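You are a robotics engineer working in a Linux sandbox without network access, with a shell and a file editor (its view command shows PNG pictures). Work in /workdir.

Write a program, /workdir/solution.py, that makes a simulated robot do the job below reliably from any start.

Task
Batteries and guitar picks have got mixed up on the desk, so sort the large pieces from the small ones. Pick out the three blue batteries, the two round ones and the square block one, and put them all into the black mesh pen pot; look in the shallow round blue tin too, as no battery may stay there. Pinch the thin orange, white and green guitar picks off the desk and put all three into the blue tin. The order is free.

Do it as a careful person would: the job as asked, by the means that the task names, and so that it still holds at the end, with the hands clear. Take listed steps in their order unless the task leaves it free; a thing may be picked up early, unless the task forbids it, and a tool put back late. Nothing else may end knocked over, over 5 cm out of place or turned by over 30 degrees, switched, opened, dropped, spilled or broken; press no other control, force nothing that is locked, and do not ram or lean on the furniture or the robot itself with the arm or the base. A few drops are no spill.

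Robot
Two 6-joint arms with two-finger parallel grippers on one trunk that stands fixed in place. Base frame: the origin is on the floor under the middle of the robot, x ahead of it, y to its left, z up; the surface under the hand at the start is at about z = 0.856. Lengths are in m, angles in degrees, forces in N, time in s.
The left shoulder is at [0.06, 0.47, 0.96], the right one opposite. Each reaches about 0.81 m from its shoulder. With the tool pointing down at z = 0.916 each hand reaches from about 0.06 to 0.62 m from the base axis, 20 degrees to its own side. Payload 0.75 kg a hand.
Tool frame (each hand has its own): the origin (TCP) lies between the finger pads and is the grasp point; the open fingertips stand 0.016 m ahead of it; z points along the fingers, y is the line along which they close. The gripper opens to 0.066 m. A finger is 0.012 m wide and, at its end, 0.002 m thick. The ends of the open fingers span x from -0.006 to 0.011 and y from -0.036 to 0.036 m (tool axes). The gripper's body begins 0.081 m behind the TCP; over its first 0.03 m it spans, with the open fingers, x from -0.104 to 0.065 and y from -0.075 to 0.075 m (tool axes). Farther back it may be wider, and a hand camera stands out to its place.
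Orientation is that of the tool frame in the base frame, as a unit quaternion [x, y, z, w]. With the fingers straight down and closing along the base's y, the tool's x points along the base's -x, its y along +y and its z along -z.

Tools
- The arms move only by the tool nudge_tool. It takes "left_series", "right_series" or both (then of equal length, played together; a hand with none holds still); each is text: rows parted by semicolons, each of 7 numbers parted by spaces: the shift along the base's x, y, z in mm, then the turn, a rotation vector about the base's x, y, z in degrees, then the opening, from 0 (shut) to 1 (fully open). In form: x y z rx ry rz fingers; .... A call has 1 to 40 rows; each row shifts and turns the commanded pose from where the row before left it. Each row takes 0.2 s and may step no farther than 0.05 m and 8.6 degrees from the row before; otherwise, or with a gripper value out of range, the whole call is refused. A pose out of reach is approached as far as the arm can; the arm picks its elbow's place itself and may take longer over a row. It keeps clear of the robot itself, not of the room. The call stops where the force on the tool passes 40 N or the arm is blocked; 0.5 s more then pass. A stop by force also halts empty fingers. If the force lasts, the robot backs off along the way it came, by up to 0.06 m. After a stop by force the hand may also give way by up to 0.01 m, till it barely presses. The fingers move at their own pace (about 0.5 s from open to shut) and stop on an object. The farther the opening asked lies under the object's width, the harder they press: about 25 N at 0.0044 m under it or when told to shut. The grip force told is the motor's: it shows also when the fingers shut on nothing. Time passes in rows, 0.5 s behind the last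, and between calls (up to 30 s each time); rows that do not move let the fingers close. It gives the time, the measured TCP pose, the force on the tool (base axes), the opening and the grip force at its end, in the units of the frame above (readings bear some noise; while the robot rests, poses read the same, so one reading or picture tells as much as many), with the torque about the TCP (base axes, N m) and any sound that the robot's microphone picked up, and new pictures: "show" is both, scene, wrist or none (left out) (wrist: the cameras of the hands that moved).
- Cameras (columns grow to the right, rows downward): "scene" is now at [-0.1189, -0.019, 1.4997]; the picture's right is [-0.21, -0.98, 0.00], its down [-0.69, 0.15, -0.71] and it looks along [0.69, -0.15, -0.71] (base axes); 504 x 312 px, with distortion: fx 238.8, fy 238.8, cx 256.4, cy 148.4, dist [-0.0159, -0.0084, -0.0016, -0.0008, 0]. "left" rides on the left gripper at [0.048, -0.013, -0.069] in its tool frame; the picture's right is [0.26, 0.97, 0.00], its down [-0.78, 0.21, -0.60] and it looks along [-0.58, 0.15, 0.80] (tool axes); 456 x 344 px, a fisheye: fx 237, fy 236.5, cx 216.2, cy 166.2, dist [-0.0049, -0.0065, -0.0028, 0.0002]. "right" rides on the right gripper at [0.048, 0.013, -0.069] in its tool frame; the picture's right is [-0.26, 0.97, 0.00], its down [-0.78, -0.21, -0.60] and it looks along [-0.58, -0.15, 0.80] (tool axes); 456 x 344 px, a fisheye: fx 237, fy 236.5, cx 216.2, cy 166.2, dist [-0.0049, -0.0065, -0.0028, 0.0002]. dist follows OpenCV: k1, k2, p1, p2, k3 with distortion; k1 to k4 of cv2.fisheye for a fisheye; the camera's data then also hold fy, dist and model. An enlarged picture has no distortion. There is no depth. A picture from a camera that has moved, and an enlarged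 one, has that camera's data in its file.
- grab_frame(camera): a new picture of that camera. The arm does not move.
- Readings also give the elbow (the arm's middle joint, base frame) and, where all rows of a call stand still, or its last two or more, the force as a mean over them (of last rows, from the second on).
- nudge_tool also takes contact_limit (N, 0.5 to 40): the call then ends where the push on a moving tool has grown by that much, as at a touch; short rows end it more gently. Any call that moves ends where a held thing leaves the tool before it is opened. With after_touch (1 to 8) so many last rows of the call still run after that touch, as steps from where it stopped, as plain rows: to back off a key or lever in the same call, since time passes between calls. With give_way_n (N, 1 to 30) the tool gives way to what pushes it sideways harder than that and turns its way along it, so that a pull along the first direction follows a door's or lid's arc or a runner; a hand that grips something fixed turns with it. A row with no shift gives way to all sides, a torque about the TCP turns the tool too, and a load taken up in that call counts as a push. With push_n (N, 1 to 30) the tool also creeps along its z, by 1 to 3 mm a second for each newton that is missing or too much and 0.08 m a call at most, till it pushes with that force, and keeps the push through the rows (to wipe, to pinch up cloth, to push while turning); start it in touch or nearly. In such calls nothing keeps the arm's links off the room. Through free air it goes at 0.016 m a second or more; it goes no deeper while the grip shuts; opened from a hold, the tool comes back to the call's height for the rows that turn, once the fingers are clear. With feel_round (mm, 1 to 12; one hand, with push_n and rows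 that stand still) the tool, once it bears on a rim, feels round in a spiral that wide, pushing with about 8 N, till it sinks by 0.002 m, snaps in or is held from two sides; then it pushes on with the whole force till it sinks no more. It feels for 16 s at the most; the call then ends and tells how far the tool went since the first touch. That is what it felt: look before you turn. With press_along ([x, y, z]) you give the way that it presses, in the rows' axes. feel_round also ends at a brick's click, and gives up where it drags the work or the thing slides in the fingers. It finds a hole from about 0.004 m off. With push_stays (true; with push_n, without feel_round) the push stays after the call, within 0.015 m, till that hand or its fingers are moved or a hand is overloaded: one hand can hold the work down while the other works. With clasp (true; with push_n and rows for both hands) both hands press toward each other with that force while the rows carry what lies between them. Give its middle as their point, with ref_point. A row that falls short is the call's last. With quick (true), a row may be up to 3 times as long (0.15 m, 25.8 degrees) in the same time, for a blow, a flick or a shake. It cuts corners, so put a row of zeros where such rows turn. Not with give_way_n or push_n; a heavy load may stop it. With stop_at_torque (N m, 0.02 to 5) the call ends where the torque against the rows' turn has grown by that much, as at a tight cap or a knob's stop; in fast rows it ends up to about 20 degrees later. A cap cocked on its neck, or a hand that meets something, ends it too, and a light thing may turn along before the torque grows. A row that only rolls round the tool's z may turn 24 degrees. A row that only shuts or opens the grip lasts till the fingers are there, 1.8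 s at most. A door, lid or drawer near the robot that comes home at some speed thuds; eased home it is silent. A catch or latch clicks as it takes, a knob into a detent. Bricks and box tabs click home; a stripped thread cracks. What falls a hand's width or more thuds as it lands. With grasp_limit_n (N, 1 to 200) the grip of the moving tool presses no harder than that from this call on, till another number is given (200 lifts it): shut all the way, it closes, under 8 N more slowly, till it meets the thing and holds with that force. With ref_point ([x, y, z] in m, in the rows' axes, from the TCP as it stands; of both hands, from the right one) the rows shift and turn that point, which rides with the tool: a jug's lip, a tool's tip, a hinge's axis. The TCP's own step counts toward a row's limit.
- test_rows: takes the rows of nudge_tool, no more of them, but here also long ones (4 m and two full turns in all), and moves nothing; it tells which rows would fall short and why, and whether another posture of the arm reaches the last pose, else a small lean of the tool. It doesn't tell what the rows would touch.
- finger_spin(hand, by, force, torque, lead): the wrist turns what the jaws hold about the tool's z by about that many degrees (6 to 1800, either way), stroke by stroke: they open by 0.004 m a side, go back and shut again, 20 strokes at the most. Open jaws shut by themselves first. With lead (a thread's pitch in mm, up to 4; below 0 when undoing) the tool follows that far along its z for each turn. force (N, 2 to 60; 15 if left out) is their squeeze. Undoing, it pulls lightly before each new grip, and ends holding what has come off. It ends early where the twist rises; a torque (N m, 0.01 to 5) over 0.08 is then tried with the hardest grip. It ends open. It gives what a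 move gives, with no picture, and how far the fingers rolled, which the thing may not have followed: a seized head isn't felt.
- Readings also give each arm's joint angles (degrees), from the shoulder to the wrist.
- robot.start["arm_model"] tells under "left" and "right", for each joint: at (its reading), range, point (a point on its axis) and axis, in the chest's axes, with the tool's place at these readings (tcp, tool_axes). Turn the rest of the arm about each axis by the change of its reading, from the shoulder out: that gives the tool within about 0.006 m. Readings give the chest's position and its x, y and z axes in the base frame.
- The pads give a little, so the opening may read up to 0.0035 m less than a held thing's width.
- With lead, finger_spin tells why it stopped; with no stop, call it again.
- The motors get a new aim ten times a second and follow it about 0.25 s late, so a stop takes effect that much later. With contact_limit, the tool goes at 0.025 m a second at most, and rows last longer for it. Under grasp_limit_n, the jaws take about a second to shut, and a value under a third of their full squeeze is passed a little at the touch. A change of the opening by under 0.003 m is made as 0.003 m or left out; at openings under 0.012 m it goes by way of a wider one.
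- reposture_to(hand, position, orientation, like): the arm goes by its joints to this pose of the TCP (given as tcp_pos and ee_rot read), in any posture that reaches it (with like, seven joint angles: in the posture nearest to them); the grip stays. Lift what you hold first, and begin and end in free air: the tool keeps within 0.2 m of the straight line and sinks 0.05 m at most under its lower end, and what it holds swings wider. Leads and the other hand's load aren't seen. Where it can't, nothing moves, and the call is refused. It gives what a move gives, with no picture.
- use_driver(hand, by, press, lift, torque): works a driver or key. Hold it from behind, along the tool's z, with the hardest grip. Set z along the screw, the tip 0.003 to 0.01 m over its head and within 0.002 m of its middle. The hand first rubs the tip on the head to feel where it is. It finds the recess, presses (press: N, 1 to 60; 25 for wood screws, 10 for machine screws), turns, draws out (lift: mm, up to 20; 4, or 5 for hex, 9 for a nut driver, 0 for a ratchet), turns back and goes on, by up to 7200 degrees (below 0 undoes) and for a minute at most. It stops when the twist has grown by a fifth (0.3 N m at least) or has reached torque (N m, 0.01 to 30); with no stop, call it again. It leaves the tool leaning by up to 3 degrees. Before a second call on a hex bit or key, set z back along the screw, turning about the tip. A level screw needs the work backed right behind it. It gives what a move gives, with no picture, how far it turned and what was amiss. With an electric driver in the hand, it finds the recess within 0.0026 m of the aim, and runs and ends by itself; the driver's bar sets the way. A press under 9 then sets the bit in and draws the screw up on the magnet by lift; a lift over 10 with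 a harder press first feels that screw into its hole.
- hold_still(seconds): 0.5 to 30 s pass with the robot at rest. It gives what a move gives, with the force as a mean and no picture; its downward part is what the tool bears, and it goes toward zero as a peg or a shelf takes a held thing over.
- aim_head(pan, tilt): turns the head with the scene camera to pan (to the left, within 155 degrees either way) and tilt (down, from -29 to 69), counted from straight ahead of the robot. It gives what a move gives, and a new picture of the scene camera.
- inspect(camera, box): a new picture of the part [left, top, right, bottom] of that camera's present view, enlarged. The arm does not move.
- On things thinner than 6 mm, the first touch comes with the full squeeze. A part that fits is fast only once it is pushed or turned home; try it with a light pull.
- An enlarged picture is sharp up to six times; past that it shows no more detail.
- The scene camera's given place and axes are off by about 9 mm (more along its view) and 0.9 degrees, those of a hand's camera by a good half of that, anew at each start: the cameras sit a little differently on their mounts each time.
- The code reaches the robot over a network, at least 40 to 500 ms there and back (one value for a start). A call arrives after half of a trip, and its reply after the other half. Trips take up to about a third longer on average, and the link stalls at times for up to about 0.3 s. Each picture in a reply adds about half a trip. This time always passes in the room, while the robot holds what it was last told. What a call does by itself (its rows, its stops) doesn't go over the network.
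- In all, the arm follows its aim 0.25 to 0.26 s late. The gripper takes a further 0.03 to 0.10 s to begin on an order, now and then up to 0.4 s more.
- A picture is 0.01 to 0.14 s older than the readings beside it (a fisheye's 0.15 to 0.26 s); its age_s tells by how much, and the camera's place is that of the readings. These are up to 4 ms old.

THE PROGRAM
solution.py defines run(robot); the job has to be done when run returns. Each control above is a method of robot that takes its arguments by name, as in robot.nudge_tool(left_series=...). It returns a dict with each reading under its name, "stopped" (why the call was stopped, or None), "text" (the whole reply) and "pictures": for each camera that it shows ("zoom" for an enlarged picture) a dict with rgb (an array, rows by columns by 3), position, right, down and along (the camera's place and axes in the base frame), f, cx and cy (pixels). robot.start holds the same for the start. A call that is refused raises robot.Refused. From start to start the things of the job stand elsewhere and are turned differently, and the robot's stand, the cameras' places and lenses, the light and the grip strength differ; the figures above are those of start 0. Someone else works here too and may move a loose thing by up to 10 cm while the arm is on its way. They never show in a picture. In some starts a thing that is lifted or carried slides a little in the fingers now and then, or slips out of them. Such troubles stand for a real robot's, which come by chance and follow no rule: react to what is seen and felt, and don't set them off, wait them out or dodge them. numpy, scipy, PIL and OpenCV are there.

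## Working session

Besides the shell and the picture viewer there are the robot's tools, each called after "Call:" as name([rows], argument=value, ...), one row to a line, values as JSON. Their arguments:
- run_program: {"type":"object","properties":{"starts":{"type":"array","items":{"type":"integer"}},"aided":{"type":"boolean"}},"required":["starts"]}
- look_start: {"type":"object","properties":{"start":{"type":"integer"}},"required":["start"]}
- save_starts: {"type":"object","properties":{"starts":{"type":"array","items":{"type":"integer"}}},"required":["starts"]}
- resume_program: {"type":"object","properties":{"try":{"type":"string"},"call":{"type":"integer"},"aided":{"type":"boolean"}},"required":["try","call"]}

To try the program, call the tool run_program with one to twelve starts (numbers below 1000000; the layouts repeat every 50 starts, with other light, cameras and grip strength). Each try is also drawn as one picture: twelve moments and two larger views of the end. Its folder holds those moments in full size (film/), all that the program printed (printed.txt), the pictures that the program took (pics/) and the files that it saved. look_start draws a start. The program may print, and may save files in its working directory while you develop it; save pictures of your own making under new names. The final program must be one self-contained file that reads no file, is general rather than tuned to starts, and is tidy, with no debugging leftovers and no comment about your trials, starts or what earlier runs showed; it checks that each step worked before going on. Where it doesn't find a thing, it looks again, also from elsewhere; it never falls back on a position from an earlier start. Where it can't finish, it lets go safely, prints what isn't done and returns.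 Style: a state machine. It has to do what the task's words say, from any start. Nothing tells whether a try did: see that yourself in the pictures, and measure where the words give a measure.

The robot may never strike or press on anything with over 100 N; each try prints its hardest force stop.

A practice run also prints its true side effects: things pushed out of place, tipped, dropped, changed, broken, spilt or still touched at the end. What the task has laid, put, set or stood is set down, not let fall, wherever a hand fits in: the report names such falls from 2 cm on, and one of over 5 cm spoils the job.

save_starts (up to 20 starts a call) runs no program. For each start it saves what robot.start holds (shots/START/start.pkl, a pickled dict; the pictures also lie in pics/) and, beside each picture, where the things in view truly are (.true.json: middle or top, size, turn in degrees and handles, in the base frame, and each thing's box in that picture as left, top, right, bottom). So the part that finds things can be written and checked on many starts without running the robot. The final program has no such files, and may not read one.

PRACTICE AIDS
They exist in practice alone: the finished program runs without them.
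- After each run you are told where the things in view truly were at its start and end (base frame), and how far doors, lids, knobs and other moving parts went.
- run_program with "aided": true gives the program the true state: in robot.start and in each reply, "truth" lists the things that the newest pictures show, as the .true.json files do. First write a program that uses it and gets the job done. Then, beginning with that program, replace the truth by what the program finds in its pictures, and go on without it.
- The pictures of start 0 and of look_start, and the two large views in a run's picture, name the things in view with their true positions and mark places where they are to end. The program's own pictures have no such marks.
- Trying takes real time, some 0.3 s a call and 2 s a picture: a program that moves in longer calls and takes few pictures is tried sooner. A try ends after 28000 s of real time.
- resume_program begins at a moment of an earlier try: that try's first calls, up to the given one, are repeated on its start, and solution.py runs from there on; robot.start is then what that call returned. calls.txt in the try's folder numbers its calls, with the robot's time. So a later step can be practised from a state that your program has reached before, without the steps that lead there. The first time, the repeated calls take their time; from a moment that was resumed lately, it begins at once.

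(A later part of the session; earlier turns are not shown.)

```bash
cd /workdir && cat src/3_arm.py src/4_plan.py
```

```text
# ---------------------------------------------------------------------------------------------
# The gripper's shape, and finding its camera's place on it

TIP = np.array([0.001, 0.0, 0.016])     # the fingertips' ends, from the tool's origin
FULL_OPENING = 0.066
DOWN = np.diag([-1.0, 1.0, -1.0])


class Pose(NamedTuple):
    tip: np.ndarray
    axes: np.ndarray

    def placed(self, points):
        return points @ self.axes.T + self.tip

    def own(self, points):
        return (points - self.tip) @ self.axes


def tool_axes(heading, lean=0.0, roll=0.0):
    """Fingers that close across the heading and point down, leaning out along it and rolled to its left."""
    return rotation(UP * heading) @ rotation([roll, 0, 0]) @ rotation([0, -lean, 0]) @ DOWN


def finger_points(opening, side):
    back = np.linspace(0, 0.09, 16)
    half = np.interp(back, (0, 0.051, 0.073, 0.082), (0.005, 0.0205, 0.029, 0.026))
    inner = opening / 2 + 0.085 * back
    outer = opening / 2 + np.interp(back, (0, 0.055, 0.09), (0.0015, 0.0245, 0.028))
    return np.concatenate([np.stack([k * half, side * y, -back], 1) for k in (-1, 0, 1) for y in (inner, outer)])


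def both_fingers(opening):
    return np.concatenate([finger_points(opening, -1), finger_points(opening, 1)])


def plate(x_range, y_half, back):
    return prism(product(np.linspace(*x_range, 5), np.linspace(-y_half, y_half, 7)), -back)


HOUSING = np.concatenate([plate((-0.035, 0.035), 0.075, 0.091), plate((0.035, 0.068), 0.03, 0.082),
                          plate((-0.104, -0.035), 0.045, 0.097), prism(ring(0.045, 12), -0.14, -0.18, -0.216)])


def fingertip_outline(opening, side):
    """Points and tangents of a fingertip's outline as the hand's camera sees it."""
    outer = np.array([0.005, side * (opening / 2 + 0.00145), 0])
    near = np.array([0.005, side * opening / 2, 0])
    far = np.array([-0.0049, side * (opening / 2 - 0.0001), -0.00045])
    chain = [outer + (0.0037, side * 0.0062, -0.016), outer, near, far, far + (-0.0054, side * 0.0016, -0.016)]
    points, tangents = [], []
    for start, end, count in zip(chain, chain[1:], (14, 2, 12, 12)):
        points.append(start + (np.arange(count)[:, None] + 0.5) / count * (end - start))
        tangents.append(np.tile((end - start) / distance(start, end), (count, 1)))
    return np.concatenate(points), np.concatenate(tangents)


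def fit_fingertips(view, opening):
    """Correct a view's pose, given in the hand's frame, by the dark fingertips. Tells whether they fit."""
    gray = view.rgb.mean(2)
    level = np.log(blur(gray, 0.7) + 15)
    zoom = view.focal[0] / 237

    def outline(side):
        points, tangents = fingertip_outline(opening, side)
        pixels = view.project(points)
        normals = (view.project(points + 1e-4 * tangents) - pixels)[:, ::-1] * (1, -1)
        normals *= np.sign(((pixels - pixels.mean(0)) * normals).sum()) / np.hypot(*normals.T)[:, None]
        return points, pixels, normals

    def solve(errors):
        eye, axes = view.eye, view.axes

        def residuals(x):
            view.eye, view.axes = eye + x[:3], rotation([x[3], 0, x[4]]) @ axes
            return np.concatenate([errors(), x[3:] / 0.002])

        return residuals(least_squares(residuals, np.zeros(5), loss="soft_l1", x_scale=0.01).x)[:-2]

    for reach in (int(34 * zoom), int(6 * zoom)):
        ends, seen = [], []
        for points, pixels, normals in map(outline, (-1, 1)):
            size = (2 * reach + 1,) * 2
            scores = sum(np.tanh((cv2.getRectSubPix(level, size, tuple(pixel + step))
                                  - cv2.getRectSubPix(level, size, tuple(pixel - step))) / 0.7)
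                         for pixel, step in zip(pixels, 1.5 * zoom * normals))
            ends.append(points[14:16].mean(0))
            seen.append(pixels[14:16].mean(0) + cv2.minMaxLoc(scores)[3] - reach)
        solve(lambda: 0.2 * (view.project(np.array(ends)) - seen).ravel())
    steps = np.arange(-12, 13) * 0.25 * math.sqrt(zoom)
    for _ in range(2):
        points, pixels, normals = map(np.concatenate, zip(outline(-1), outline(1)))
        rises = np.maximum(np.diff(sample(gray, pixels[:, None] + steps[:, None] * normals[:, None], 0)), 0)
        edges = (rises ** 2 @ (steps[1:] + steps[:-1]) / 2) / ((rises ** 2).sum(1) + 1e-6)
        sharp = rises.sum(1) > 25
        if sharp.mean() < 0.7:
            return False
        misses = solve(lambda: 3 * (((view.project(points) - pixels) * normals).sum(1) - edges)[sharp]) / 3
    return np.sqrt(np.mean(misses ** 2)) < 0.4 * zoom


# ---------------------------------------------------------------------------------------------
# An arm

UPPER_ARM, FOREARM, HAND = 0.3059, 0.300, 0.200
WRIST_TO_TOOL = np.array([[0.0, 0, 1], [0, 1, 0], [-1, 0, 0]])
JOINT_PLAY = np.array([0.1, 0.8, 0.4, 0.15, 0.15, 0.15]) * DEG     # by which friction holds a joint back


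class Trouble(Exception):
    """A step did not go as it should."""


def forearm_axes(joints):
    return rotation(UP * joints[0]) @ rotation([0, joints[2] - joints[1], 0])


def with_wrist(joints, axes):
    """The waist, shoulder and elbow angles given, followed by the wrist angles that give these tool axes."""
    m = forearm_axes(joints).T @ axes @ WRIST_TO_TOOL.T
    return np.array([*joints[:3], math.atan2(m[1, 0], -m[2, 0]), math.acos(np.clip(m[0, 0], -1, 1)),
                     math.atan2(m[0, 1], m[0, 2])])


def eased(count):
    steps = np.arange(1, count + 1) / count
    return steps * steps * (3 - 2 * steps)


class Arm:
    def __init__(self, robot, side, desk):
        self.robot, self.side, self.desk = robot, side, desk
        self.sign = 1 if side == "left" else -1
        self.shoulder = np.array([0.06, 0.47 * self.sign, 0.96])
        self.reply = robot.start
        self.grip = 1.0
        self.play = np.zeros(6)                             # from -1 to 1: the way each joint last went
        self.shift, self.turn = np.zeros(3), np.eye(3)      # from the pose as read to the true one
        self.load = None                                    # corners of the held thing, in the hand's frame
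        self.pairs = None                                   # grain matches of the latest view
        view, read = View.of(robot.start["pictures"][side]), self.read()
        self.camera = Pose(read.own(view.eye), read.axes.T @ view.axes)

    def read(self):
        axes = Rotation.from_quat(self.reply[self.side + "_ee_rot"]).as_matrix()
        return Pose(self.reply[self.side + "_tcp_pos"] + axes @ TIP, axes)

    def pose(self):
        return self.corrected(self.read())

    def corrected(self, read):
        return Pose(read.tip + self.shift, self.turn @ read.axes)

    @property
    def opening(self):
        return self.reply[self.side + "_gripper_width"]

    def holds(self):
        return self.load is not None and self.opening > 0.008

    def heading_to(self, place):
        return math.atan2(place[1] - self.shoulder[1], place[0] - self.shoulder[0])

    def wrist(self, pose):
        """The wrist's centre, from the shoulder."""
        return pose.tip - self.shift - self.turn.T @ pose.axes @ (TIP + UP * HAND) - self.shoulder

    def stretch(self, pose):
        return float(np.linalg.norm(self.wrist(pose)))

    def joints(self, pose):
        x, y, z = self.wrist(pose)
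        span = min(math.hypot(x, y, z), 0.595)
        rise = math.acos((UPPER_ARM ** 2 + span ** 2 - FOREARM ** 2) / (2 * UPPER_ARM * span))
        bend = math.acos((span ** 2 - UPPER_ARM ** 2 - FOREARM ** 2) / (2 * UPPER_ARM * FOREARM))
        return with_wrist([math.atan2(y, x), math.atan2(z, math.hypot(x, y)) + rise, bend], self.turn.T @ pose.axes)

    def tool(self, joints):
        """The tool's origin and axes, as they would be read at these joint angles."""
        forearm = forearm_axes(joints)
        axes = (forearm @ rotation([joints[3], 0, 0]) @ rotation([0, joints[4], 0]) @ rotation([joints[5], 0, 0])
                @ WRIST_TO_TOOL)
        elbow = rotation(UP * joints[0]) @ [UPPER_ARM * math.cos(joints[1]), 0, UPPER_ARM * math.sin(joints[1])]
        return self.shoulder + elbow + FOREARM * forearm[:, 0] + HAND * axes[:, 2], axes

    def pose_at(self, joints):
        origin, axes = self.tool(joints)
        return self.corrected(Pose(origin + axes @ TIP, axes))

    def lifted(self, joints, rise, fold=0.0):
        """These angles with the arm raised at the shoulder and drawn in at the elbow, the tool turned as before."""
        return with_wrist(joints[:3] + (0, rise + fold / 2, fold), self.tool(joints)[1])

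    def play_rows(self, rows, look):
        """Send rows of shifts and turns; with look, returns the located view at their end."""
        rows = list(rows) + [np.zeros(6)] * (2 if look else 1)
        for first in range(0, len(rows), 40):
            series = ";".join(" ".join("%.3f" % value for value in (*row[:3] * 1000, *row[3:] / DEG, self.grip))
                              for row in rows[first:first + 40])
            show = "wrist" if look and first + 40 >= len(rows) else "none"
            self.reply = self.robot.nudge_tool(**{self.side + "_series": series}, show=show)
            if self.load is not None and not self.holds():
                raise Trouble("the %s hand has lost its load" % self.side)
            if self.reply["stopped"]:
                self.play[:] = 0
                raise Trouble("the %s arm was stopped: %s" % (self.side, self.reply["stopped"]))
        return self.locate(self.reply["pictures"][self.side]) if look else None

    def follow(self, path, look=False):
        """Go through joint angles, a row each, leading every joint by its play in the way that it goes."""
        here = self.joints(self.pose())
        origin, axes = self.tool(here + self.play * JOINT_PLAY)
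        rows = []
        for joints in path:
            self.play = np.clip(self.play + (joints - here) / (0.04 * DEG), -1, 1)
            next_origin, next_axes = self.tool(joints + self.play * JOINT_PLAY)
            shift, turn = next_origin - origin, rotation_vector(next_axes @ axes.T)
            parts = 1 + int(max(np.linalg.norm(shift) / 0.048, np.linalg.norm(turn) / (8.4 * DEG)))
            rows += [np.concatenate([shift, turn]) / parts] * parts
            here, origin, axes = joints, next_origin, next_axes
        return self.play_rows(rows, look)

    def swing(self, stops, look=False):
        """Go by the joints through these angles, easing in and out of each."""
        here, path = self.joints(self.pose()), []
        for stop in stops:
            start, end = self.pose_at(here), self.pose_at(stop)
            count = 2 + int(max(distance(start.tip, end.tip) / 0.026, np.abs(stop - here).max() / (5.5 * DEG)))
            path += [here + share * (stop - here) for share in eased(count)]
            here = stop
        return self.follow(path, look)

    def glide(self, goal, look=False, pace=0.008):
        """Go slowly and straight to a pose."""
        tip, axes = self.pose()
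        turn = rotation_vector(goal.axes @ axes.T)
        count = 2 + int(max(distance(tip, goal.tip) / pace, np.linalg.norm(turn) / (3 * DEG)))
        return self.follow([self.joints(Pose(tip + share * (goal.tip - tip), rotation(share * turn) @ axes))
                            for share in eased(count)], look)

    def settle(self, goal, tolerance):
        """Glide to a pose, and again while the readings fall short of it. Returns the distance left."""
        for _ in range(3):
            self.glide(goal)
            if distance(self.pose().tip, goal.tip) < tolerance:
                break
        return distance(self.pose().tip, goal.tip)

    def set_opening(self, opening):
        """The opening that the fingers take with the next move."""
        self.grip = float(np.clip(opening / FULL_OPENING, 0, 1))

    def work_fingers(self, opening):
        self.set_opening(opening)
        self.play_rows([np.zeros(6)] * 3, look=False)

    def locate(self, picture):
        """Turn a picture of the hand's camera into a view on the map, and correct the hand's pose by it."""
        view, pose, read = View.of(picture), self.pose(), self.read()
        view.eye, view.axes = pose.placed(self.camera.tip), pose.axes @ self.camera.axes
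        rows, columns = np.indices(view.clear.shape)
        view.clear = np.hypot(columns - view.centre[0], rows - view.centre[1]) < 230
        for part in (finger_points(self.opening, -1), finger_points(self.opening, 1), self.load):
            if part is not None:
                view.clear &= ~view.silhouette(pose.placed(part), 8)
        self.pairs = self.desk.locate(view)
        if self.pairs is not None:
            axes = view.axes @ self.camera.axes.T
            self.shift, self.turn = view.eye - axes @ self.camera.tip - read.tip, axes @ read.axes.T
        return view

    def look(self):
        return self.locate(self.robot.grab_frame(camera=self.side)["pictures"][self.side])

    def calibrate(self):
        """Find where the camera sits on the hand, from the open fingertips against the desk."""
        view = View.of(self.robot.start["pictures"][self.side])
        view.eye, view.axes = self.camera
        middle = view.project(np.array([0, 0, -0.003]))
        box = [float(edge) for edge in (*middle - 120, *middle + 120)]
        view = View.of(self.robot.inspect(camera=self.side, box=box)["pictures"]["zoom"])
        view.eye, view.axes = self.camera
        fits = fit_fingertips(view, self.opening)
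        if fits:
            self.camera = Pose(view.eye, view.axes)
        return fits


# ---------------------------------------------------------------------------------------------
# Planning: where to take and leave a thing, and the way there

HOVER = 0.04                # over a grasp
OVER_ALL = 0.135            # a height at which nothing on the desk is in the way
CARRY_HEIGHT = 0.042
RACKS = 0.76                # where they begin, in x


def clearance(points, thing, hollow=False, any_height=False):
    """The distance of the nearest point from a thing, or from its wall alone; below 0 inside."""
    local = (points - thing.place) @ rotation(UP * thing.yaw)
    side = np.hypot(*np.maximum(np.abs(local[:, :2]) - thing.shape.half, 0).T) - thing.shape.radius
    if hollow:
        side = np.maximum(-side - WALL[thing.kind], side - 0.012)
    if any_height:
        return side.min()
    above = local[:, 2] - thing.shape.height
    return (np.hypot(np.maximum(side, 0), np.maximum(above, 0)) + np.minimum(np.maximum(side, above), 0)).min()


def hand_points(opening, load=None):
    return np.concatenate([both_fingers(opening), HOUSING] + ([] if load is None else [load]))


@dataclass(frozen=True, eq=False)
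class Plan:
    """A pose in which to shut or open the fingers, and the straight way into it from above."""

    arm: Arm
    about: Thing             # the thing to take, or what to leave it in
    pose: Pose
    way: np.ndarray          # the step back along the way for each metre of height
    hover: float             # the height at which the way begins
    opening: float
    cost: float
    grip: tuple = None

    def at(self, height):
        return Pose(self.pose.tip + self.way * height, self.pose.axes)

    def aimed_at(self, thing):
        """The same plan for the thing as it has now been seen."""
        turn = rotation(UP * (thing.yaw - self.about.yaw))
        pose = Pose(thing.place + turn @ (self.pose.tip - self.about.place), turn @ self.pose.axes)
        return replace(self, about=thing, pose=pose, way=turn @ self.way)

    def overhead(self, height):
        """A pose from which to look first: back along the fingers, nothing of hand or load under that height."""
        arm, pose = self.arm, self.at(self.hover)
        rise = max(DESK + height - pose.placed(hand_points(self.opening, arm.load))[:, 2].min(), 0)
        return within_reach(arm, Pose(pose.tip + rise * pose.axes[:, 2] / pose.axes[2, 2], pose.axes))


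def within_reach(arm, pose):
    """The pose, drawn in toward the shoulder as far as needed."""
    x, y, z = arm.wrist(pose)
    excess = max(1 - math.sqrt(max(0.57 ** 2 - z ** 2, 0.01)) / math.hypot(x, y), 0)
    return Pose(pose.tip - excess * np.array([x, y, 0]), pose.axes)


def posture_cost(plan, limit):
    """Grows as the arm nears full stretch or the wrist its limits."""
    arm, poses = plan.arm, (plan.pose, plan.at(plan.hover))
    stretch = max(map(arm.stretch, poses))
    if stretch > limit:
        return math.inf
    swivel, bend, roll = np.abs(arm.joints(plan.pose)[3:]) / DEG
    if swivel > 80 or not 15 < bend < 120 or roll > 150:
        return math.inf
    return (max(stretch - 0.545, 0) / 0.025) ** 2 + (max(roll - 45, 0) / 60) ** 2


def crowding_cost(plan, load, things, cup, wanted):
    """Grows as hand or load come nearer than wanted to the desk, the things or the wall of the cup."""
    points = hand_points(plan.opening, load)
    room = min(plan.pose.placed(HOUSING)[:, 2].min() - DESK - 0.015, RACKS - plan.pose.placed(points)[:, 0].max())
    for height in (0, plan.hover / 4, plan.hover / 2, plan.hover):
        placed = plan.at(height).placed(points)
        room = min([room] + [clearance(placed, thing, thing is cup) for thing in things])
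    if cup is not None and cup is plan.about:
        room = min(room, clearance(plan.pose.placed(load), cup, hollow=True, any_height=True))
    return math.inf if room < -0.003 else (2.5 * max(1 - room / wanted, 0)) ** 2


def cheapest(plans, limit, crowding):
    """The plan with the lowest cost once its posture and crowding are added, or None."""
    best = None
    for plan in sorted(plans, key=lambda plan: plan.cost):
        bound = math.inf if best is None else best.cost
        if plan.cost >= bound:
            break
        cost = plan.cost + posture_cost(plan, limit)
        if cost < bound:
            cost += crowding(plan)
        if cost < bound:
            best = replace(plan, cost=cost)
    return best


def plan_grasp(arm, thing, others, tin, failed, limit):
    """The best way for this arm to take a thing; `failed` counts the grips that have missed."""
    is_pick = thing.kind in PICKS
    rolls = (0,) if is_pick else (0, -8, 8, -16, 16, -24, 24) if thing.kind is CELL else (0, -8, 8)
    easy_lean = 20 if thing.kind is BLOCK else 5
    plans = []
    for grip, flip, lean, roll in product(thing.shape.grips, (-90, 90), range(-20, 50, 5), rolls):
        direction, width, cost = grip
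        heading = thing.yaw + direction + flip * DEG
        if math.cos(heading - arm.heading_to(thing.place)) < -0.45:
            continue
        axes = tool_axes(heading, lean * DEG, roll * DEG)
        ends = np.array(list(product((-0.005, 0.005), (-width / 2, width / 2), (0,)))) @ axes.T
        if is_pick:
            tip = thing.place - ends[ends[:, 2] < ends[:, 2].min() + 1e-6].mean(0)
        else:
            tip = thing.place + UP * max(thing.shape.grip_height, 0.0005 - ends[:, 2].min())
        cost += ((lean - easy_lean) / 25) ** 2 + (roll / 10) ** 2 + 1.5 * failed[thing.kind, grip]
        for (way, way_cost), (gap, gap_cost) in product(((UP, 0), (axes[:, 2] / axes[2, 2], 0.1)),
                                                        ((0.007, 0), (0.004, 1.5))):
            plans.append(Plan(arm, thing, Pose(tip, axes), way, HOVER, width + 2 * gap,
                              cost + way_cost + gap_cost, grip))
    cup = tin if thing.inside(tin) else None
    return cheapest(plans, limit, lambda plan: crowding_cost(plan, None, others, cup, 0.015))


def plan_release(arm, load, width, cup, others, spots, limit):
    """The best way to lower a load into the pot or the tin, there away from the spots already taken."""
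    opening = width + 0.007
    points = np.concatenate([both_fingers(opening), load])
    rim = DESK + cup.shape.height
    plans = []
    for lean, swing in product(range(0, 66, 5), (0, -20, 20, -45, 45)):
        heading = arm.heading_to(cup.place) + swing * DEG
        axes = tool_axes(heading, lean * DEG)
        turned = points @ axes.T
        lowest = turned[:, 2].min()
        cost = (lean / 35) ** 2 + (swing / 40) ** 2
        if cup.kind is POT:
            places = product((-0.008, -0.002, 0.004, 0.01), (0,), rim + np.array([-24, -18, -12, -6, 0, 8]) / 1000)
        else:
            places = product((-0.008, 0, 0.008, 0.014), (-0.006, 0, 0.006), (TIN_FLOOR + 0.005 - lowest,))
            cost += (np.ptp((load @ axes.T)[:, 2]) / 0.01) ** 2
        for ahead, aside, z in places:
            tip = np.append(cup.place[:2], z) + rotation(UP * heading) @ (ahead, aside, 0)
            if cup.kind is POT:
                extra = (z - rim + 0.024) / 0.012
            else:
                extra = sum(max(1 - distance(tip[:2], spot) / 0.025, 0) for spot in spots)
            plans.append(Plan(arm, cup, Pose(tip, axes), UP, rim + 0.014 - lowest - z, opening, cost + extra))
    return cheapest(plans, limit, lambda plan: crowding_cost(plan, load, others + [cup], cup, 0.011))


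def plan_set_down(grasp, width, toward, others, limit):
    """A way to stand a held thing on the bare front of the desk as it stood, as near a point as can be."""
    arm, thing = grasp.arm, grasp.about
    plans = []
    for x, y, turn in product((0.34, 0.38, 0.42, 0.46), np.linspace(-0.24, 0.24, 17), range(-180, 180, 20)):
        there = replace(thing, place=np.array([x, y, DESK + 0.002]), yaw=thing.yaw + turn * DEG)
        room = min((there.apart(other) - other.shape.radius for other in others), default=1)
        if room > 0.045:
            cost = distance(there.place, toward) / 0.01 + max(0.09 - room, 0) / 0.01
            plans.append(replace(grasp.aimed_at(there), opening=width + 0.012, cost=cost))
    return cheapest(plans, limit, lambda plan: crowding_cost(plan, arm.load, others, None, 0.02))


def plan_route(arm, goal, things, height, shun=None):
    """Joint angles to pass on the way to a pose, clear of the things and at least so high.

    A load is kept over the desk and from passing over the thing to shun.
    """
    points = hand_points(max(arm.opening, arm.grip * FULL_OPENING), arm.load)
    start, end = arm.joints(arm.pose()), arm.joints(goal)

    def margins(joints):
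        """What is left to spare from the things, from the height, and for the load from above."""
        pose = arm.pose_at(joints)
        placed = pose.placed(points)
        room = min([RACKS - placed[:, 0].max()] + [clearance(placed, thing) for thing in things])
        over = [0] if arm.load is None else [pose.tip[0] - 0.32, pose.tip[1] + 0.28]
        if shun is not None:
            over.append(clearance(pose.tip[None], shun, any_height=True) - 0.04)
        return pose.tip, np.array([room - 0.035, placed[:, 2].min() - DESK - height, min(over)])

    ends = [margins(start), margins(end)]
    known = {}

    def shortfall(a, b):
        """How far the margins drop below zero on a leg; near the route's ends they may be as low as there."""
        key = a.tobytes() + b.tobytes()
        if key not in known:
            known[key] = 0
            for share in np.linspace(0, 1, 2 + int(np.abs(b - a)[:3].max() / (1.5 * DEG))):
                tip, spare = margins(a + share * (b - a))
                allowed = np.min([there + np.array([0.2, 0.6, 0]) * distance(tip, place) for place, there in ends], 0)
                known[key] = max(known[key], ((np.minimum(allowed, 0) - 0.003 - spare) * (3, 1, 0.5)).max())
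        return known[key]

    def ways_out(joints):
        return [joints] + [arm.lifted(joints, rise * DEG, fold * DEG)
                           for rise, fold in product((0, 3, 6, 10, 15), (0, 20, 45)) if rise or fold]

    def length(route):
        tips = [arm.pose_at(joints).tip for joints in route]
        return sum(distance(a, b) + 0.02 * (distance(a, b) > 0) for a, b in zip(tips, tips[1:]))

    best, least = None, math.inf
    for route in sorted(([start, a, b, end] for a, b in product(ways_out(start), ways_out(end))), key=length):
        worst = max(shortfall(*route[:2]), shortfall(*route[2:]))
        if worst < least:
            worst = max(worst, shortfall(*route[1:3]))
        if worst < least:
            best, least = route, worst
        if least <= 0:
            break
    return [b for a, b in zip(best, best[1:]) if b is not a]
```

```bash
cd /workdir && cat src/5_job.py dev/wrap.py dev/build.sh dev/lib.py
```

```text
# ---------------------------------------------------------------------------------------------
# The job

PLANNED_STRETCH = 0.578     # of the arm, when planning from afar ...
FULL_STRETCH = 0.588        # ... and once the hand has been located on the spot
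MOST_TRIES = 6              # for each thing
MOST_TROUBLES = 12
LOOKOUTS = ((0.44, 0.06), (0.56, 0.14), (0.40, 0.28), (0.55, 0.28))     # for the left hand; mirrored for the right


class State(Enum):
    PREPARE = auto()        # map the desk and calibrate the hands
    SURVEY = auto()         # find the things with the head camera
    CHOOSE = auto()         # decide what to do next
    SEARCH = auto()         # look for missing things with a hand's camera
    APPROACH = auto()       # go over the chosen thing and see that all is still in place
    GRASP = auto()          # go down, shut the fingers and lift
    CARRY = auto()          # go over the pot or the tin and see that it is still in place
    RELEASE = auto()        # lower the thing into it and let go
    SET_DOWN = auto()       # put a thing that cannot be delivered on the desk, for the other hand
    RECOVER = auto()        # get clear after trouble
    FINISH = auto()         # park and report
    DONE = auto()


class Job:
    def __init__(self, robot):
        self.robot = robot
        self.desk = DeskMap(robot)
        self.arms = [Arm(robot, side, self.desk) for side in ("left", "right")]
        self.pot = self.tin = None
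        self.loose = []                 # things still to be moved
        self.spots = []                 # where picks lie in the tin
        self.delivered, self.tries, self.failed = Counter(), Counter(), Counter()
        self.troubles = 0
        self.prepared = False
        self.surveyed = False           # nothing has been moved since the last survey
        self.lookouts, self.sought = [], None
        self.grasp_plan = self.release_plan = None

    def run(self):
        state = State.PREPARE
        while state is not State.DONE:
            try:
                state = getattr(self, state.name.lower())()
            except (Trouble, self.robot.Refused) as trouble:
                print("Trouble: %s." % trouble)
                self.troubles += 1
                state = State.RECOVER if self.troubles < 2 * MOST_TROUBLES else self.give_up()

    # What is known

    def things(self, without=None):
        return [thing for thing in (self.pot, self.tin, *self.loose) if thing not in (None, without)]

    def cup_for(self, kind):
        return self.pot if kind in BATTERIES else self.tin

    def missing(self):
        known = Counter(thing.kind for thing in self.things()) + self.delivered
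        return [kind for kind in (POT, TIN, *BATTERIES, *PICKS) if known[kind] < kind.count]

    def recognise(self, view, kinds):
        """Add the things of these kinds that a view shows and that are not known yet."""
        if POT in kinds:
            self.pot = best_of(Finder(view, POT).search())
        if TIN in kinds:
            self.tin = best_of(Finder(view, TIN, self.pot).search())
        for thing in find_loose_things(view, [kind for kind in kinds if kind not in WALL], self.pot, self.tin):
            if thing.kind in PICKS and thing.inside(self.tin):
                self.delivered[thing.kind] = 1
            elif not any(other.kind is thing.kind and other.apart(thing) < 0.02 for other in self.loose):
                self.loose.append(thing)
        for kind in (*BATTERIES, *PICKS):
            room = kind.count - sum(thing.kind is kind for thing in self.loose)
            self.delivered[kind] = max(min(self.delivered[kind], room), 0)

    def seen_again(self, thing, view, least_in_sight=0.4):
        """The thing as a hand's view shows it; as it was if the view cannot tell; None if it is gone."""
        finder = Finder(view, thing.kind, None if thing.kind is TIN else self.pot, self.tin)
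        if finder.in_sight(thing) < least_in_sight:
            return thing
        fit = finder.refit(thing)
        return fit if fit.score > thing.kind.least - 0.25 else None

    def block_as_it_lies(self, block, view):
        """One view can't tell a standing block from a lying one; a hand's and the head's together can."""
        near, far = (Finder(each, BLOCK, self.pot, self.tin) for each in (view, self.desk.view))
        return max(near.fits_at(block.place[:2]) + [block], key=lambda fit: near.rated(fit).score
                   + far.rated(fit).score + 0.05 * (fit.shape is BLOCK.shapes[0]))

    def update(self, old, new):
        self.pot, self.tin = (new if cup is old else cup for cup in (self.pot, self.tin))
        self.loose = [new if thing is old else thing for thing in self.loose]

    # Moves

    def travel(self, arm, goal, look=False):
        """Go through free air; an empty hand flies over everything, a load is kept low."""
        height = OVER_ALL if arm.load is None else CARRY_HEIGHT
        shun = self.pot if arm.load is not None and self.grasp_plan.about.kind in PICKS else None
        return arm.swing(plan_route(arm, goal, self.things(), height, shun), look)

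    def park(self, arms):
        for arm in arms:
            goal = Pose(np.array([0.35, 0.47 * arm.sign, 1.1]), DOWN)
            if distance(arm.pose().tip, goal.tip) > 0.06:
                self.travel(arm, goal)

    def make_room_for(self, arm):
        self.park(other for other in self.arms if other is not arm)

    def go_and_look(self, arm, x, y):
        """Look at the desk from over a spot, given for the left hand."""
        self.make_room_for(arm)
        tip = np.array([x, y * arm.sign, DESK + OVER_ALL])
        lean = np.interp(distance(tip[:2], arm.shoulder[:2]), (0.48, 0.62), (0, 25 * DEG))
        arm.set_opening(FULL_OPENING)
        return self.travel(arm, within_reach(arm, Pose(tip, tool_axes(0.6 * arm.heading_to(tip), lean))), look=True)

    def home_in(self, plan, heights):
        """Go down a plan's way, aiming anew at each height. Returns the plan, or None if its thing has moved."""
        for height in heights:
            thing = self.seen_again(plan.about, plan.arm.glide(plan.at(height), look=True))
            if thing is None or thing.apart(plan.about) > 0.009:
                plan.arm.glide(plan.at(plan.hover))
                return None
            self.update(plan.about, thing)
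            plan = plan.aimed_at(thing)
        return plan

    def touch_desk(self, plan):
        """Press the fingertips lightly on the desk about a pick. Tells whether they are in place."""
        arm, press = plan.arm, 0.003 + 0.001 * min(self.failed[plan.about.kind], 2)
        for _ in range(4):
            goal = Pose(plan.pose.tip - UP * press, plan.pose.axes)
            arm.glide(goal, look=True, pace=0.004)
            pose = arm.pose()
            off = (pose.tip - plan.pose.tip) * (1, 1, 0) @ plan.pose.axes
            ends = pose.placed(np.array(list(product((-0.005, 0.005), (-0.012, 0.012), (0,)))))[:, 2] - DESK
            higher_finger = max(ends[::2].min(), ends[1::2].min())
            if abs(off[0]) > 0.0028 or abs(off[1]) > 0.005:
                arm.glide(plan.at(0.008), look=True)
            elif higher_finger < 0.0009 and pose.tip[2] - goal.tip[2] > 0.0012:
                return True
            elif higher_finger < 0:
                press += 0.002
        return False

    def let_go(self, plan):
        """Lower the load along the rest of a plan's way, open the fingers and draw them out."""
        arm = plan.arm
        arm.glide(plan.at(0.4 * plan.hover))
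        if arm.settle(plan.pose, 0.003) > 0.008:
            arm.glide(plan.at(plan.hover))
            raise Trouble("the load does not go down into its place")
        arm.load = None
        arm.work_fingers(plan.opening)
        arm.glide(plan.at(plan.hover))

    # States

    def prepare(self):
        self.park(self.arms)
        self.desk.photograph()
        self.desk.learn_grain()
        sightings = []
        for arm in self.arms:
            for x, y in ((0.38, 0.19), (0.35, 0.27), (0.42, 0.22), (0.33, 0.14), (0.46, 0.27)):
                self.go_and_look(arm, x, y)
                if arm.calibrate():
                    view = arm.look()
                    if arm.pairs is not None:
                        sightings.append((view, *arm.pairs))
                        break
            else:
                print("The %s hand's camera could not be calibrated." % arm.side)
        if sightings:
            self.desk.level(sightings)
        self.prepared = True
        return State.SURVEY

    def survey(self):
        self.park(self.arms)
        self.desk.photograph()
        self.desk.learn_grain()
        self.loose = []
        self.recognise(self.desk.view, (POT, TIN, *BATTERIES, *PICKS))
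        self.surveyed = True
        self.lookouts = list(product(self.arms, LOOKOUTS)) if self.missing() != self.sought else []
        return State.CHOOSE

    def choose(self):
        if self.missing() and self.lookouts:
            return State.SEARCH
        in_tin = [thing for thing in self.loose if thing.inside(self.tin)]
        for thing in sorted(self.loose, key=lambda t: (t not in in_tin, t.kind in PICKS, t.kind is BLOCK)):
            if self.cup_for(thing.kind) and self.tries[thing.kind] < MOST_TRIES * thing.kind.count:
                self.grasp_plan = self.best_grasp(thing)
                if self.grasp_plan is not None:
                    return State.APPROACH
        return State.FINISH if self.surveyed else State.SURVEY

    def best_grasp(self, thing):
        """The grasp by the hand that has it easiest; one that must hand the thing over comes last."""
        cup, plans = self.cup_for(thing.kind), []
        for arm in self.arms:
            grasp = plan_grasp(arm, thing, self.things(thing), self.tin, self.failed, PLANNED_STRETCH)
            if grasp is not None:
                others = [other for other in self.things(thing) if other is not cup]
                release = plan_release(arm, grasp.pose.own(thing.body()), grasp.grip[1], cup, others, self.spots,
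                                       PLANNED_STRETCH)
                plans.append(replace(grasp, cost=grasp.cost + (30 if release is None else release.cost)))
        return min(plans, key=lambda plan: plan.cost, default=None)

    def search(self):
        arm, (x, y) = self.lookouts.pop(0)
        view = self.go_and_look(arm, x, y)
        if arm.pairs is not None:
            self.recognise(view, self.missing())
        if not self.lookouts:
            self.sought = self.missing()
        return State.CHOOSE

    def approach(self):
        plan = self.grasp_plan
        arm, thing = plan.arm, plan.about
        self.tries[thing.kind] += 1
        self.make_room_for(arm)
        arm.set_opening(plan.opening)
        view = self.travel(arm, plan.overhead(OVER_ALL), look=True)
        seen = self.seen_again(self.block_as_it_lies(thing, view) if thing.kind is BLOCK else thing, view)
        nearby = [other for other in self.things(thing) if other.apart(thing) < 0.22 and other.kind not in PICKS]
        if seen is None or not self.surveyed and any(self.seen_again(n, view, 0.7) is None for n in nearby):
            return State.SURVEY
        self.update(thing, seen)
        self.grasp_plan = plan_grasp(arm, seen, self.things(seen), self.tin, self.failed, FULL_STRETCH)
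        if self.grasp_plan is None:
            return State.CHOOSE
        arm.set_opening(self.grasp_plan.opening)
        self.travel(arm, self.grasp_plan.at(HOVER + 0.02))
        return State.GRASP

    def grasp(self):
        self.surveyed = False
        plan = self.home_in(self.grasp_plan, (HOVER, 0.02, 0.008))
        if plan is None:
            return State.SURVEY
        arm, thing = plan.arm, plan.about
        if self.touch_desk(plan) if thing.kind in PICKS else arm.settle(plan.pose, 0.002) < 0.005:
            arm.work_fingers(0)
            if abs(arm.opening + 0.001 - plan.grip[1]) < (0.008 if thing.kind in PICKS else 0.004):
                self.grasp_plan = plan
                self.loose.remove(thing)
                arm.load = plan.pose.own(thing.body())
                arm.glide(plan.at(HOVER))
                return State.CARRY
            arm.work_fingers(plan.opening)
        print("The %s was not caught." % thing.kind.name)
        self.failed.update((thing.kind, (thing.kind, plan.grip)))
        arm.glide(plan.at(HOVER))
        return State.SURVEY

    def carry(self):
        arm, kind = self.grasp_plan.arm, self.grasp_plan.about.kind
        for _ in range(3):
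            plan = self.best_release(PLANNED_STRETCH) or self.best_release(FULL_STRETCH)
            if plan is None:
                break
            view = self.travel(arm, plan.overhead(OVER_ALL if kind in BATTERIES else CARRY_HEIGHT), look=True)
            cup = self.seen_again(plan.about, view, 0.25)
            if cup is None:
                self.find_cups_again(arm)
                continue
            self.update(plan.about, cup)
            self.release_plan = self.best_release(FULL_STRETCH)
            if self.release_plan is None:
                break
            return State.RELEASE
        return State.SET_DOWN

    def best_release(self, limit):
        arm, cup = self.grasp_plan.arm, self.cup_for(self.grasp_plan.about.kind)
        return cup and plan_release(arm, arm.load, arm.opening + 0.001, cup, self.things(cup), self.spots, limit)

    def find_cups_again(self, arm):
        """Take the load out of the head camera's way, and find pot and tin anew."""
        tip = np.array([0.36, 0.27 * arm.sign, max(arm.pose().tip[2], DESK + 0.09)])
        self.travel(arm, Pose(tip, tool_axes(arm.heading_to(tip), 20 * DEG)))
        self.desk.photograph()
        self.recognise(self.desk.view, (POT, TIN))

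    def release(self):
        plan, kind = self.release_plan, self.grasp_plan.about.kind
        arm = plan.arm
        self.travel(arm, plan.at(plan.hover + 0.01))
        plan = self.home_in(plan, (plan.hover,))
        if plan is None:
            self.find_cups_again(arm)
            raise Trouble("the %s has moved" % self.release_plan.about.kind.name)
        spot = plan.pose.placed(arm.load).mean(0)[:2]
        self.let_go(plan)
        view = self.travel(arm, plan.overhead(OVER_ALL if kind in BATTERIES else 0.07), look=True)
        if kind in BATTERIES:
            self.delivered[kind] += 1
            return State.CHOOSE if self.seen_again(self.pot, view) else State.SURVEY
        pick = best_of(Finder(view, kind, None, self.tin).fits_at(spot))
        if pick.score < 0.4 or not pick.inside(self.tin):
            return State.SURVEY
        self.delivered[kind] = 1
        self.spots.append(pick.place[:2])
        return State.CHOOSE

    def set_down(self):
        arm = self.grasp_plan.arm
        toward = np.array([0.34, -0.1 * arm.sign, DESK])
        plan = plan_set_down(self.grasp_plan, arm.opening, toward, self.things(), PLANNED_STRETCH)
        plan = plan or replace(self.grasp_plan, opening=arm.opening + 0.012)
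        self.travel(arm, plan.at(plan.hover + 0.02), look=True)
        arm.glide(plan.at(plan.hover), look=True)
        self.let_go(plan)
        return State.SURVEY

    def recover(self):
        self.surveyed = False
        for arm in self.arms:
            if not arm.holds():
                arm.load = None
            if arm.pose().tip[2] < DESK + OVER_ALL:
                arm.swing([arm.lifted(arm.joints(arm.pose()), (4 if arm.load is None else 2) * DEG)])
        if any(arm.holds() for arm in self.arms):
            return State.CARRY if self.troubles < MOST_TROUBLES else State.SET_DOWN
        if self.troubles >= MOST_TROUBLES:
            return State.FINISH
        return State.SURVEY if self.prepared else State.PREPARE

    def finish(self):
        self.park(self.arms)
        self.report()
        return State.DONE

    def give_up(self):
        """When the arms can no longer be moved as wanted: let go and report."""
        for arm in self.arms:
            if arm.holds():
                arm.load = None
                try:
                    arm.work_fingers(arm.opening + 0.01)
                except (Trouble, self.robot.Refused):
                    print("The %s hand could not let go." % arm.side)
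        self.report()
        return State.DONE

    def report(self):
        undone = [kind for kind in (*BATTERIES, *PICKS) if self.delivered[kind] < kind.count]
        for kind in undone:
            print("Not done: %d %s not seen to go into the %s." % (
                kind.count - self.delivered[kind], kind.name, (POT if kind in BATTERIES else TIN).name))
        if not undone:
            print("The batteries are in the pen pot and the picks are in the tin.")


def run(robot):
    Job(robot).run()


# ===== development logging =====
import pickle, time as _time, traceback as _tb
np.set_printoptions(precision=1, suppress=True, linewidth=200)
_LOG, _TXT = [], []
def _say(*a):
    _TXT.append('[%d] ' % len(_LOG) + ' '.join(str(x) for x in a))
_print = print
def print(*a):
    _say('>>>', *a); _print('[%d]' % len(_LOG), *a)
class _Proxy:
    def __init__(s, r): s._r = r; s.start = r.start; s.Refused = r.Refused; s.truth = {}; s.t = 0
    def __getattr__(s, n):
        def f(**kw):
            try: r = getattr(s._r, n)(**kw)
            except s._r.Refused as e:
                _LOG.append((n, kw, str(e))); raise
            _LOG.append((n, kw, r)); s.t = r.get('time', s.t)
            for l in r['text'].split('\n'):
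                if 'sound' in l or 'heard' in l: _say('SOUND', l[:120])
            return r
        return f
def _d(t):
    return 'None' if t is None else '%s%d(%.1f,%.1f,%.0f;%.2f)' % (t.kind.name[:5], t.kind.shapes.index(t.shape), *t.place[:2] * 1000, t.yaw / DEG, t.score)
def _dp(p):
    if p is None: return 'None'
    z = p.pose.axes[:, 2]; y = p.pose.axes[:, 1]
    return '%s c%.1f lean%.0f roll%.0f st%.0f z%.0f op%.0f' % (p.arm.side, p.cost, math.acos(min(-z[2], 1)) / DEG, math.asin(y[2]) / DEG, 1000 * max(p.arm.stretch(p.pose), p.arm.stretch(p.at(p.hover))), (p.pose.tip[2] - DESK) * 1000, p.opening * 1000)
def _hook(cls, name, after):
    f = getattr(cls, name)
    def g(s, *a, **k):
        r = f(s, *a, **k); after(s, r, *a, **k); return r
    setattr(cls, name, g)
def _state(name):
    f = getattr(Job, name)
    def g(s):
        _say('==', name.upper(), 't=%.0f' % s.robot.t); r = f(s)
        if name in ('survey', 'search'): _say('   ', [_d(t) for t in s.things()], 'missing', [k.name for k in s.missing()])
        if name in ('choose', 'approach') and r in (State.APPROACH, State.GRASP): _say('   ', _d(s.grasp_plan.about), _dp(s.grasp_plan))
        if name == 'carry' and r is State.RELEASE: _say('   ', _d(s.release_plan.about), _dp(s.release_plan))
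        _SEQ.append(name[:2] if name != 'search' else 'SEARCH'); return r
    setattr(Job, name, g)
_SEQ = []
for _s in State:
    if _s is not State.DONE: _state(_s.name.lower())
def _moved(s, goal, tag):
    p = s.pose(); _say('  %s %s tip' % (s.side[0], tag), (p.tip - UP * DESK) * 1000, 'err', (p.tip - goal.tip) * 1000, 'rot', rotation_vector(p.axes @ goal.axes.T) / DEG, 'F', np.array(s.reply[s.side + '_force']), 'w %.1f' % (s.opening * 1000))
_hook(Arm, 'glide', lambda s, r, goal, **k: _moved(s, goal, 'glide'))
_hook(Job, 'travel', lambda s, r, arm, goal, **k: _moved(arm, goal, 'travel'))
_hook(Arm, 'swing', lambda s, r, stops, *a: _say('  swing', [np.round((s.pose_at(q).tip - UP * DESK) * 1000).astype(int).tolist() for q in stops]) if len(stops) > 1 else 0)
_hook(Arm, 'locate', lambda s, r, pic: _say('    fix', s.pairs and len(s.pairs[0]), 'shift', s.shift * 1000, 'turn', rotation_vector(s.turn) / DEG))
_hook(Arm, 'work_fingers', lambda s, r, o: _say('  fingers %.1f -> %.1f' % (o * 1000, s.opening * 1000)))
_hook(Arm, 'calibrate', lambda s, r: _say('  calibrate', r, s.camera.tip * 1000))
_hook(DeskMap, 'level', lambda s, r, a: _say('  tilt', np.round(rotation_vector(s.tilt) / DEG, 2).tolist()))
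_hook(Job, 'seen_again', lambda s, r, t, *a: _say('    seen', _d(t), '->', 'unseen' if r is t else _d(r)))
_run = run
def run(robot):
    p = _Proxy(robot); t0 = _time.process_time()
    try: _run(p)
    except Exception:
        _say(_tb.format_exc()); _print(_tb.format_exc()[-600:])
    finally:
        _print(' '.join(_SEQ).replace('ch ap gr ca re', '+'), 't=%.0f cpu=%.0f' % (p.t, _time.process_time() - t0))
        open('trace.txt', 'w').write('\n'.join(_TXT) + '\n')
        if not getattr(robot, 'replay', 0): pickle.dump((robot.start, _LOG), open('log.pkl', 'wb'))
#!/bin/bash
cd /workdir
if [ "$1" = final ]; then cat src/[1-5]_*.py > solution.py; else cat src/[1-5]_*.py dev/wrap.py > solution.py; fi
python -c "import ast;ast.parse(open('solution.py').read())" && wc -l solution.py
import sys,pickle,json,time,glob,os
exec(''.join(open(f).read() for f in sorted(glob.glob('/workdir/src/[1-5]_*.py'))))
np.set_printoptions(precision=1,suppress=True,linewidth=200)
def truth_things(tr):
    T=[]
    for t in tr:
        k={'aa battery':CELL,'pen pot':POT,'block battery':BLOCK,'guitar pick':PICKS[0],'pick tin':TIN}.get(t['name'])
        if k: T.append(Thing(k,k.shapes[0],np.array(t['centre'][:2]+[t['foot_top_z'][0]]),t['yaw']*DEG))
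    return T
```

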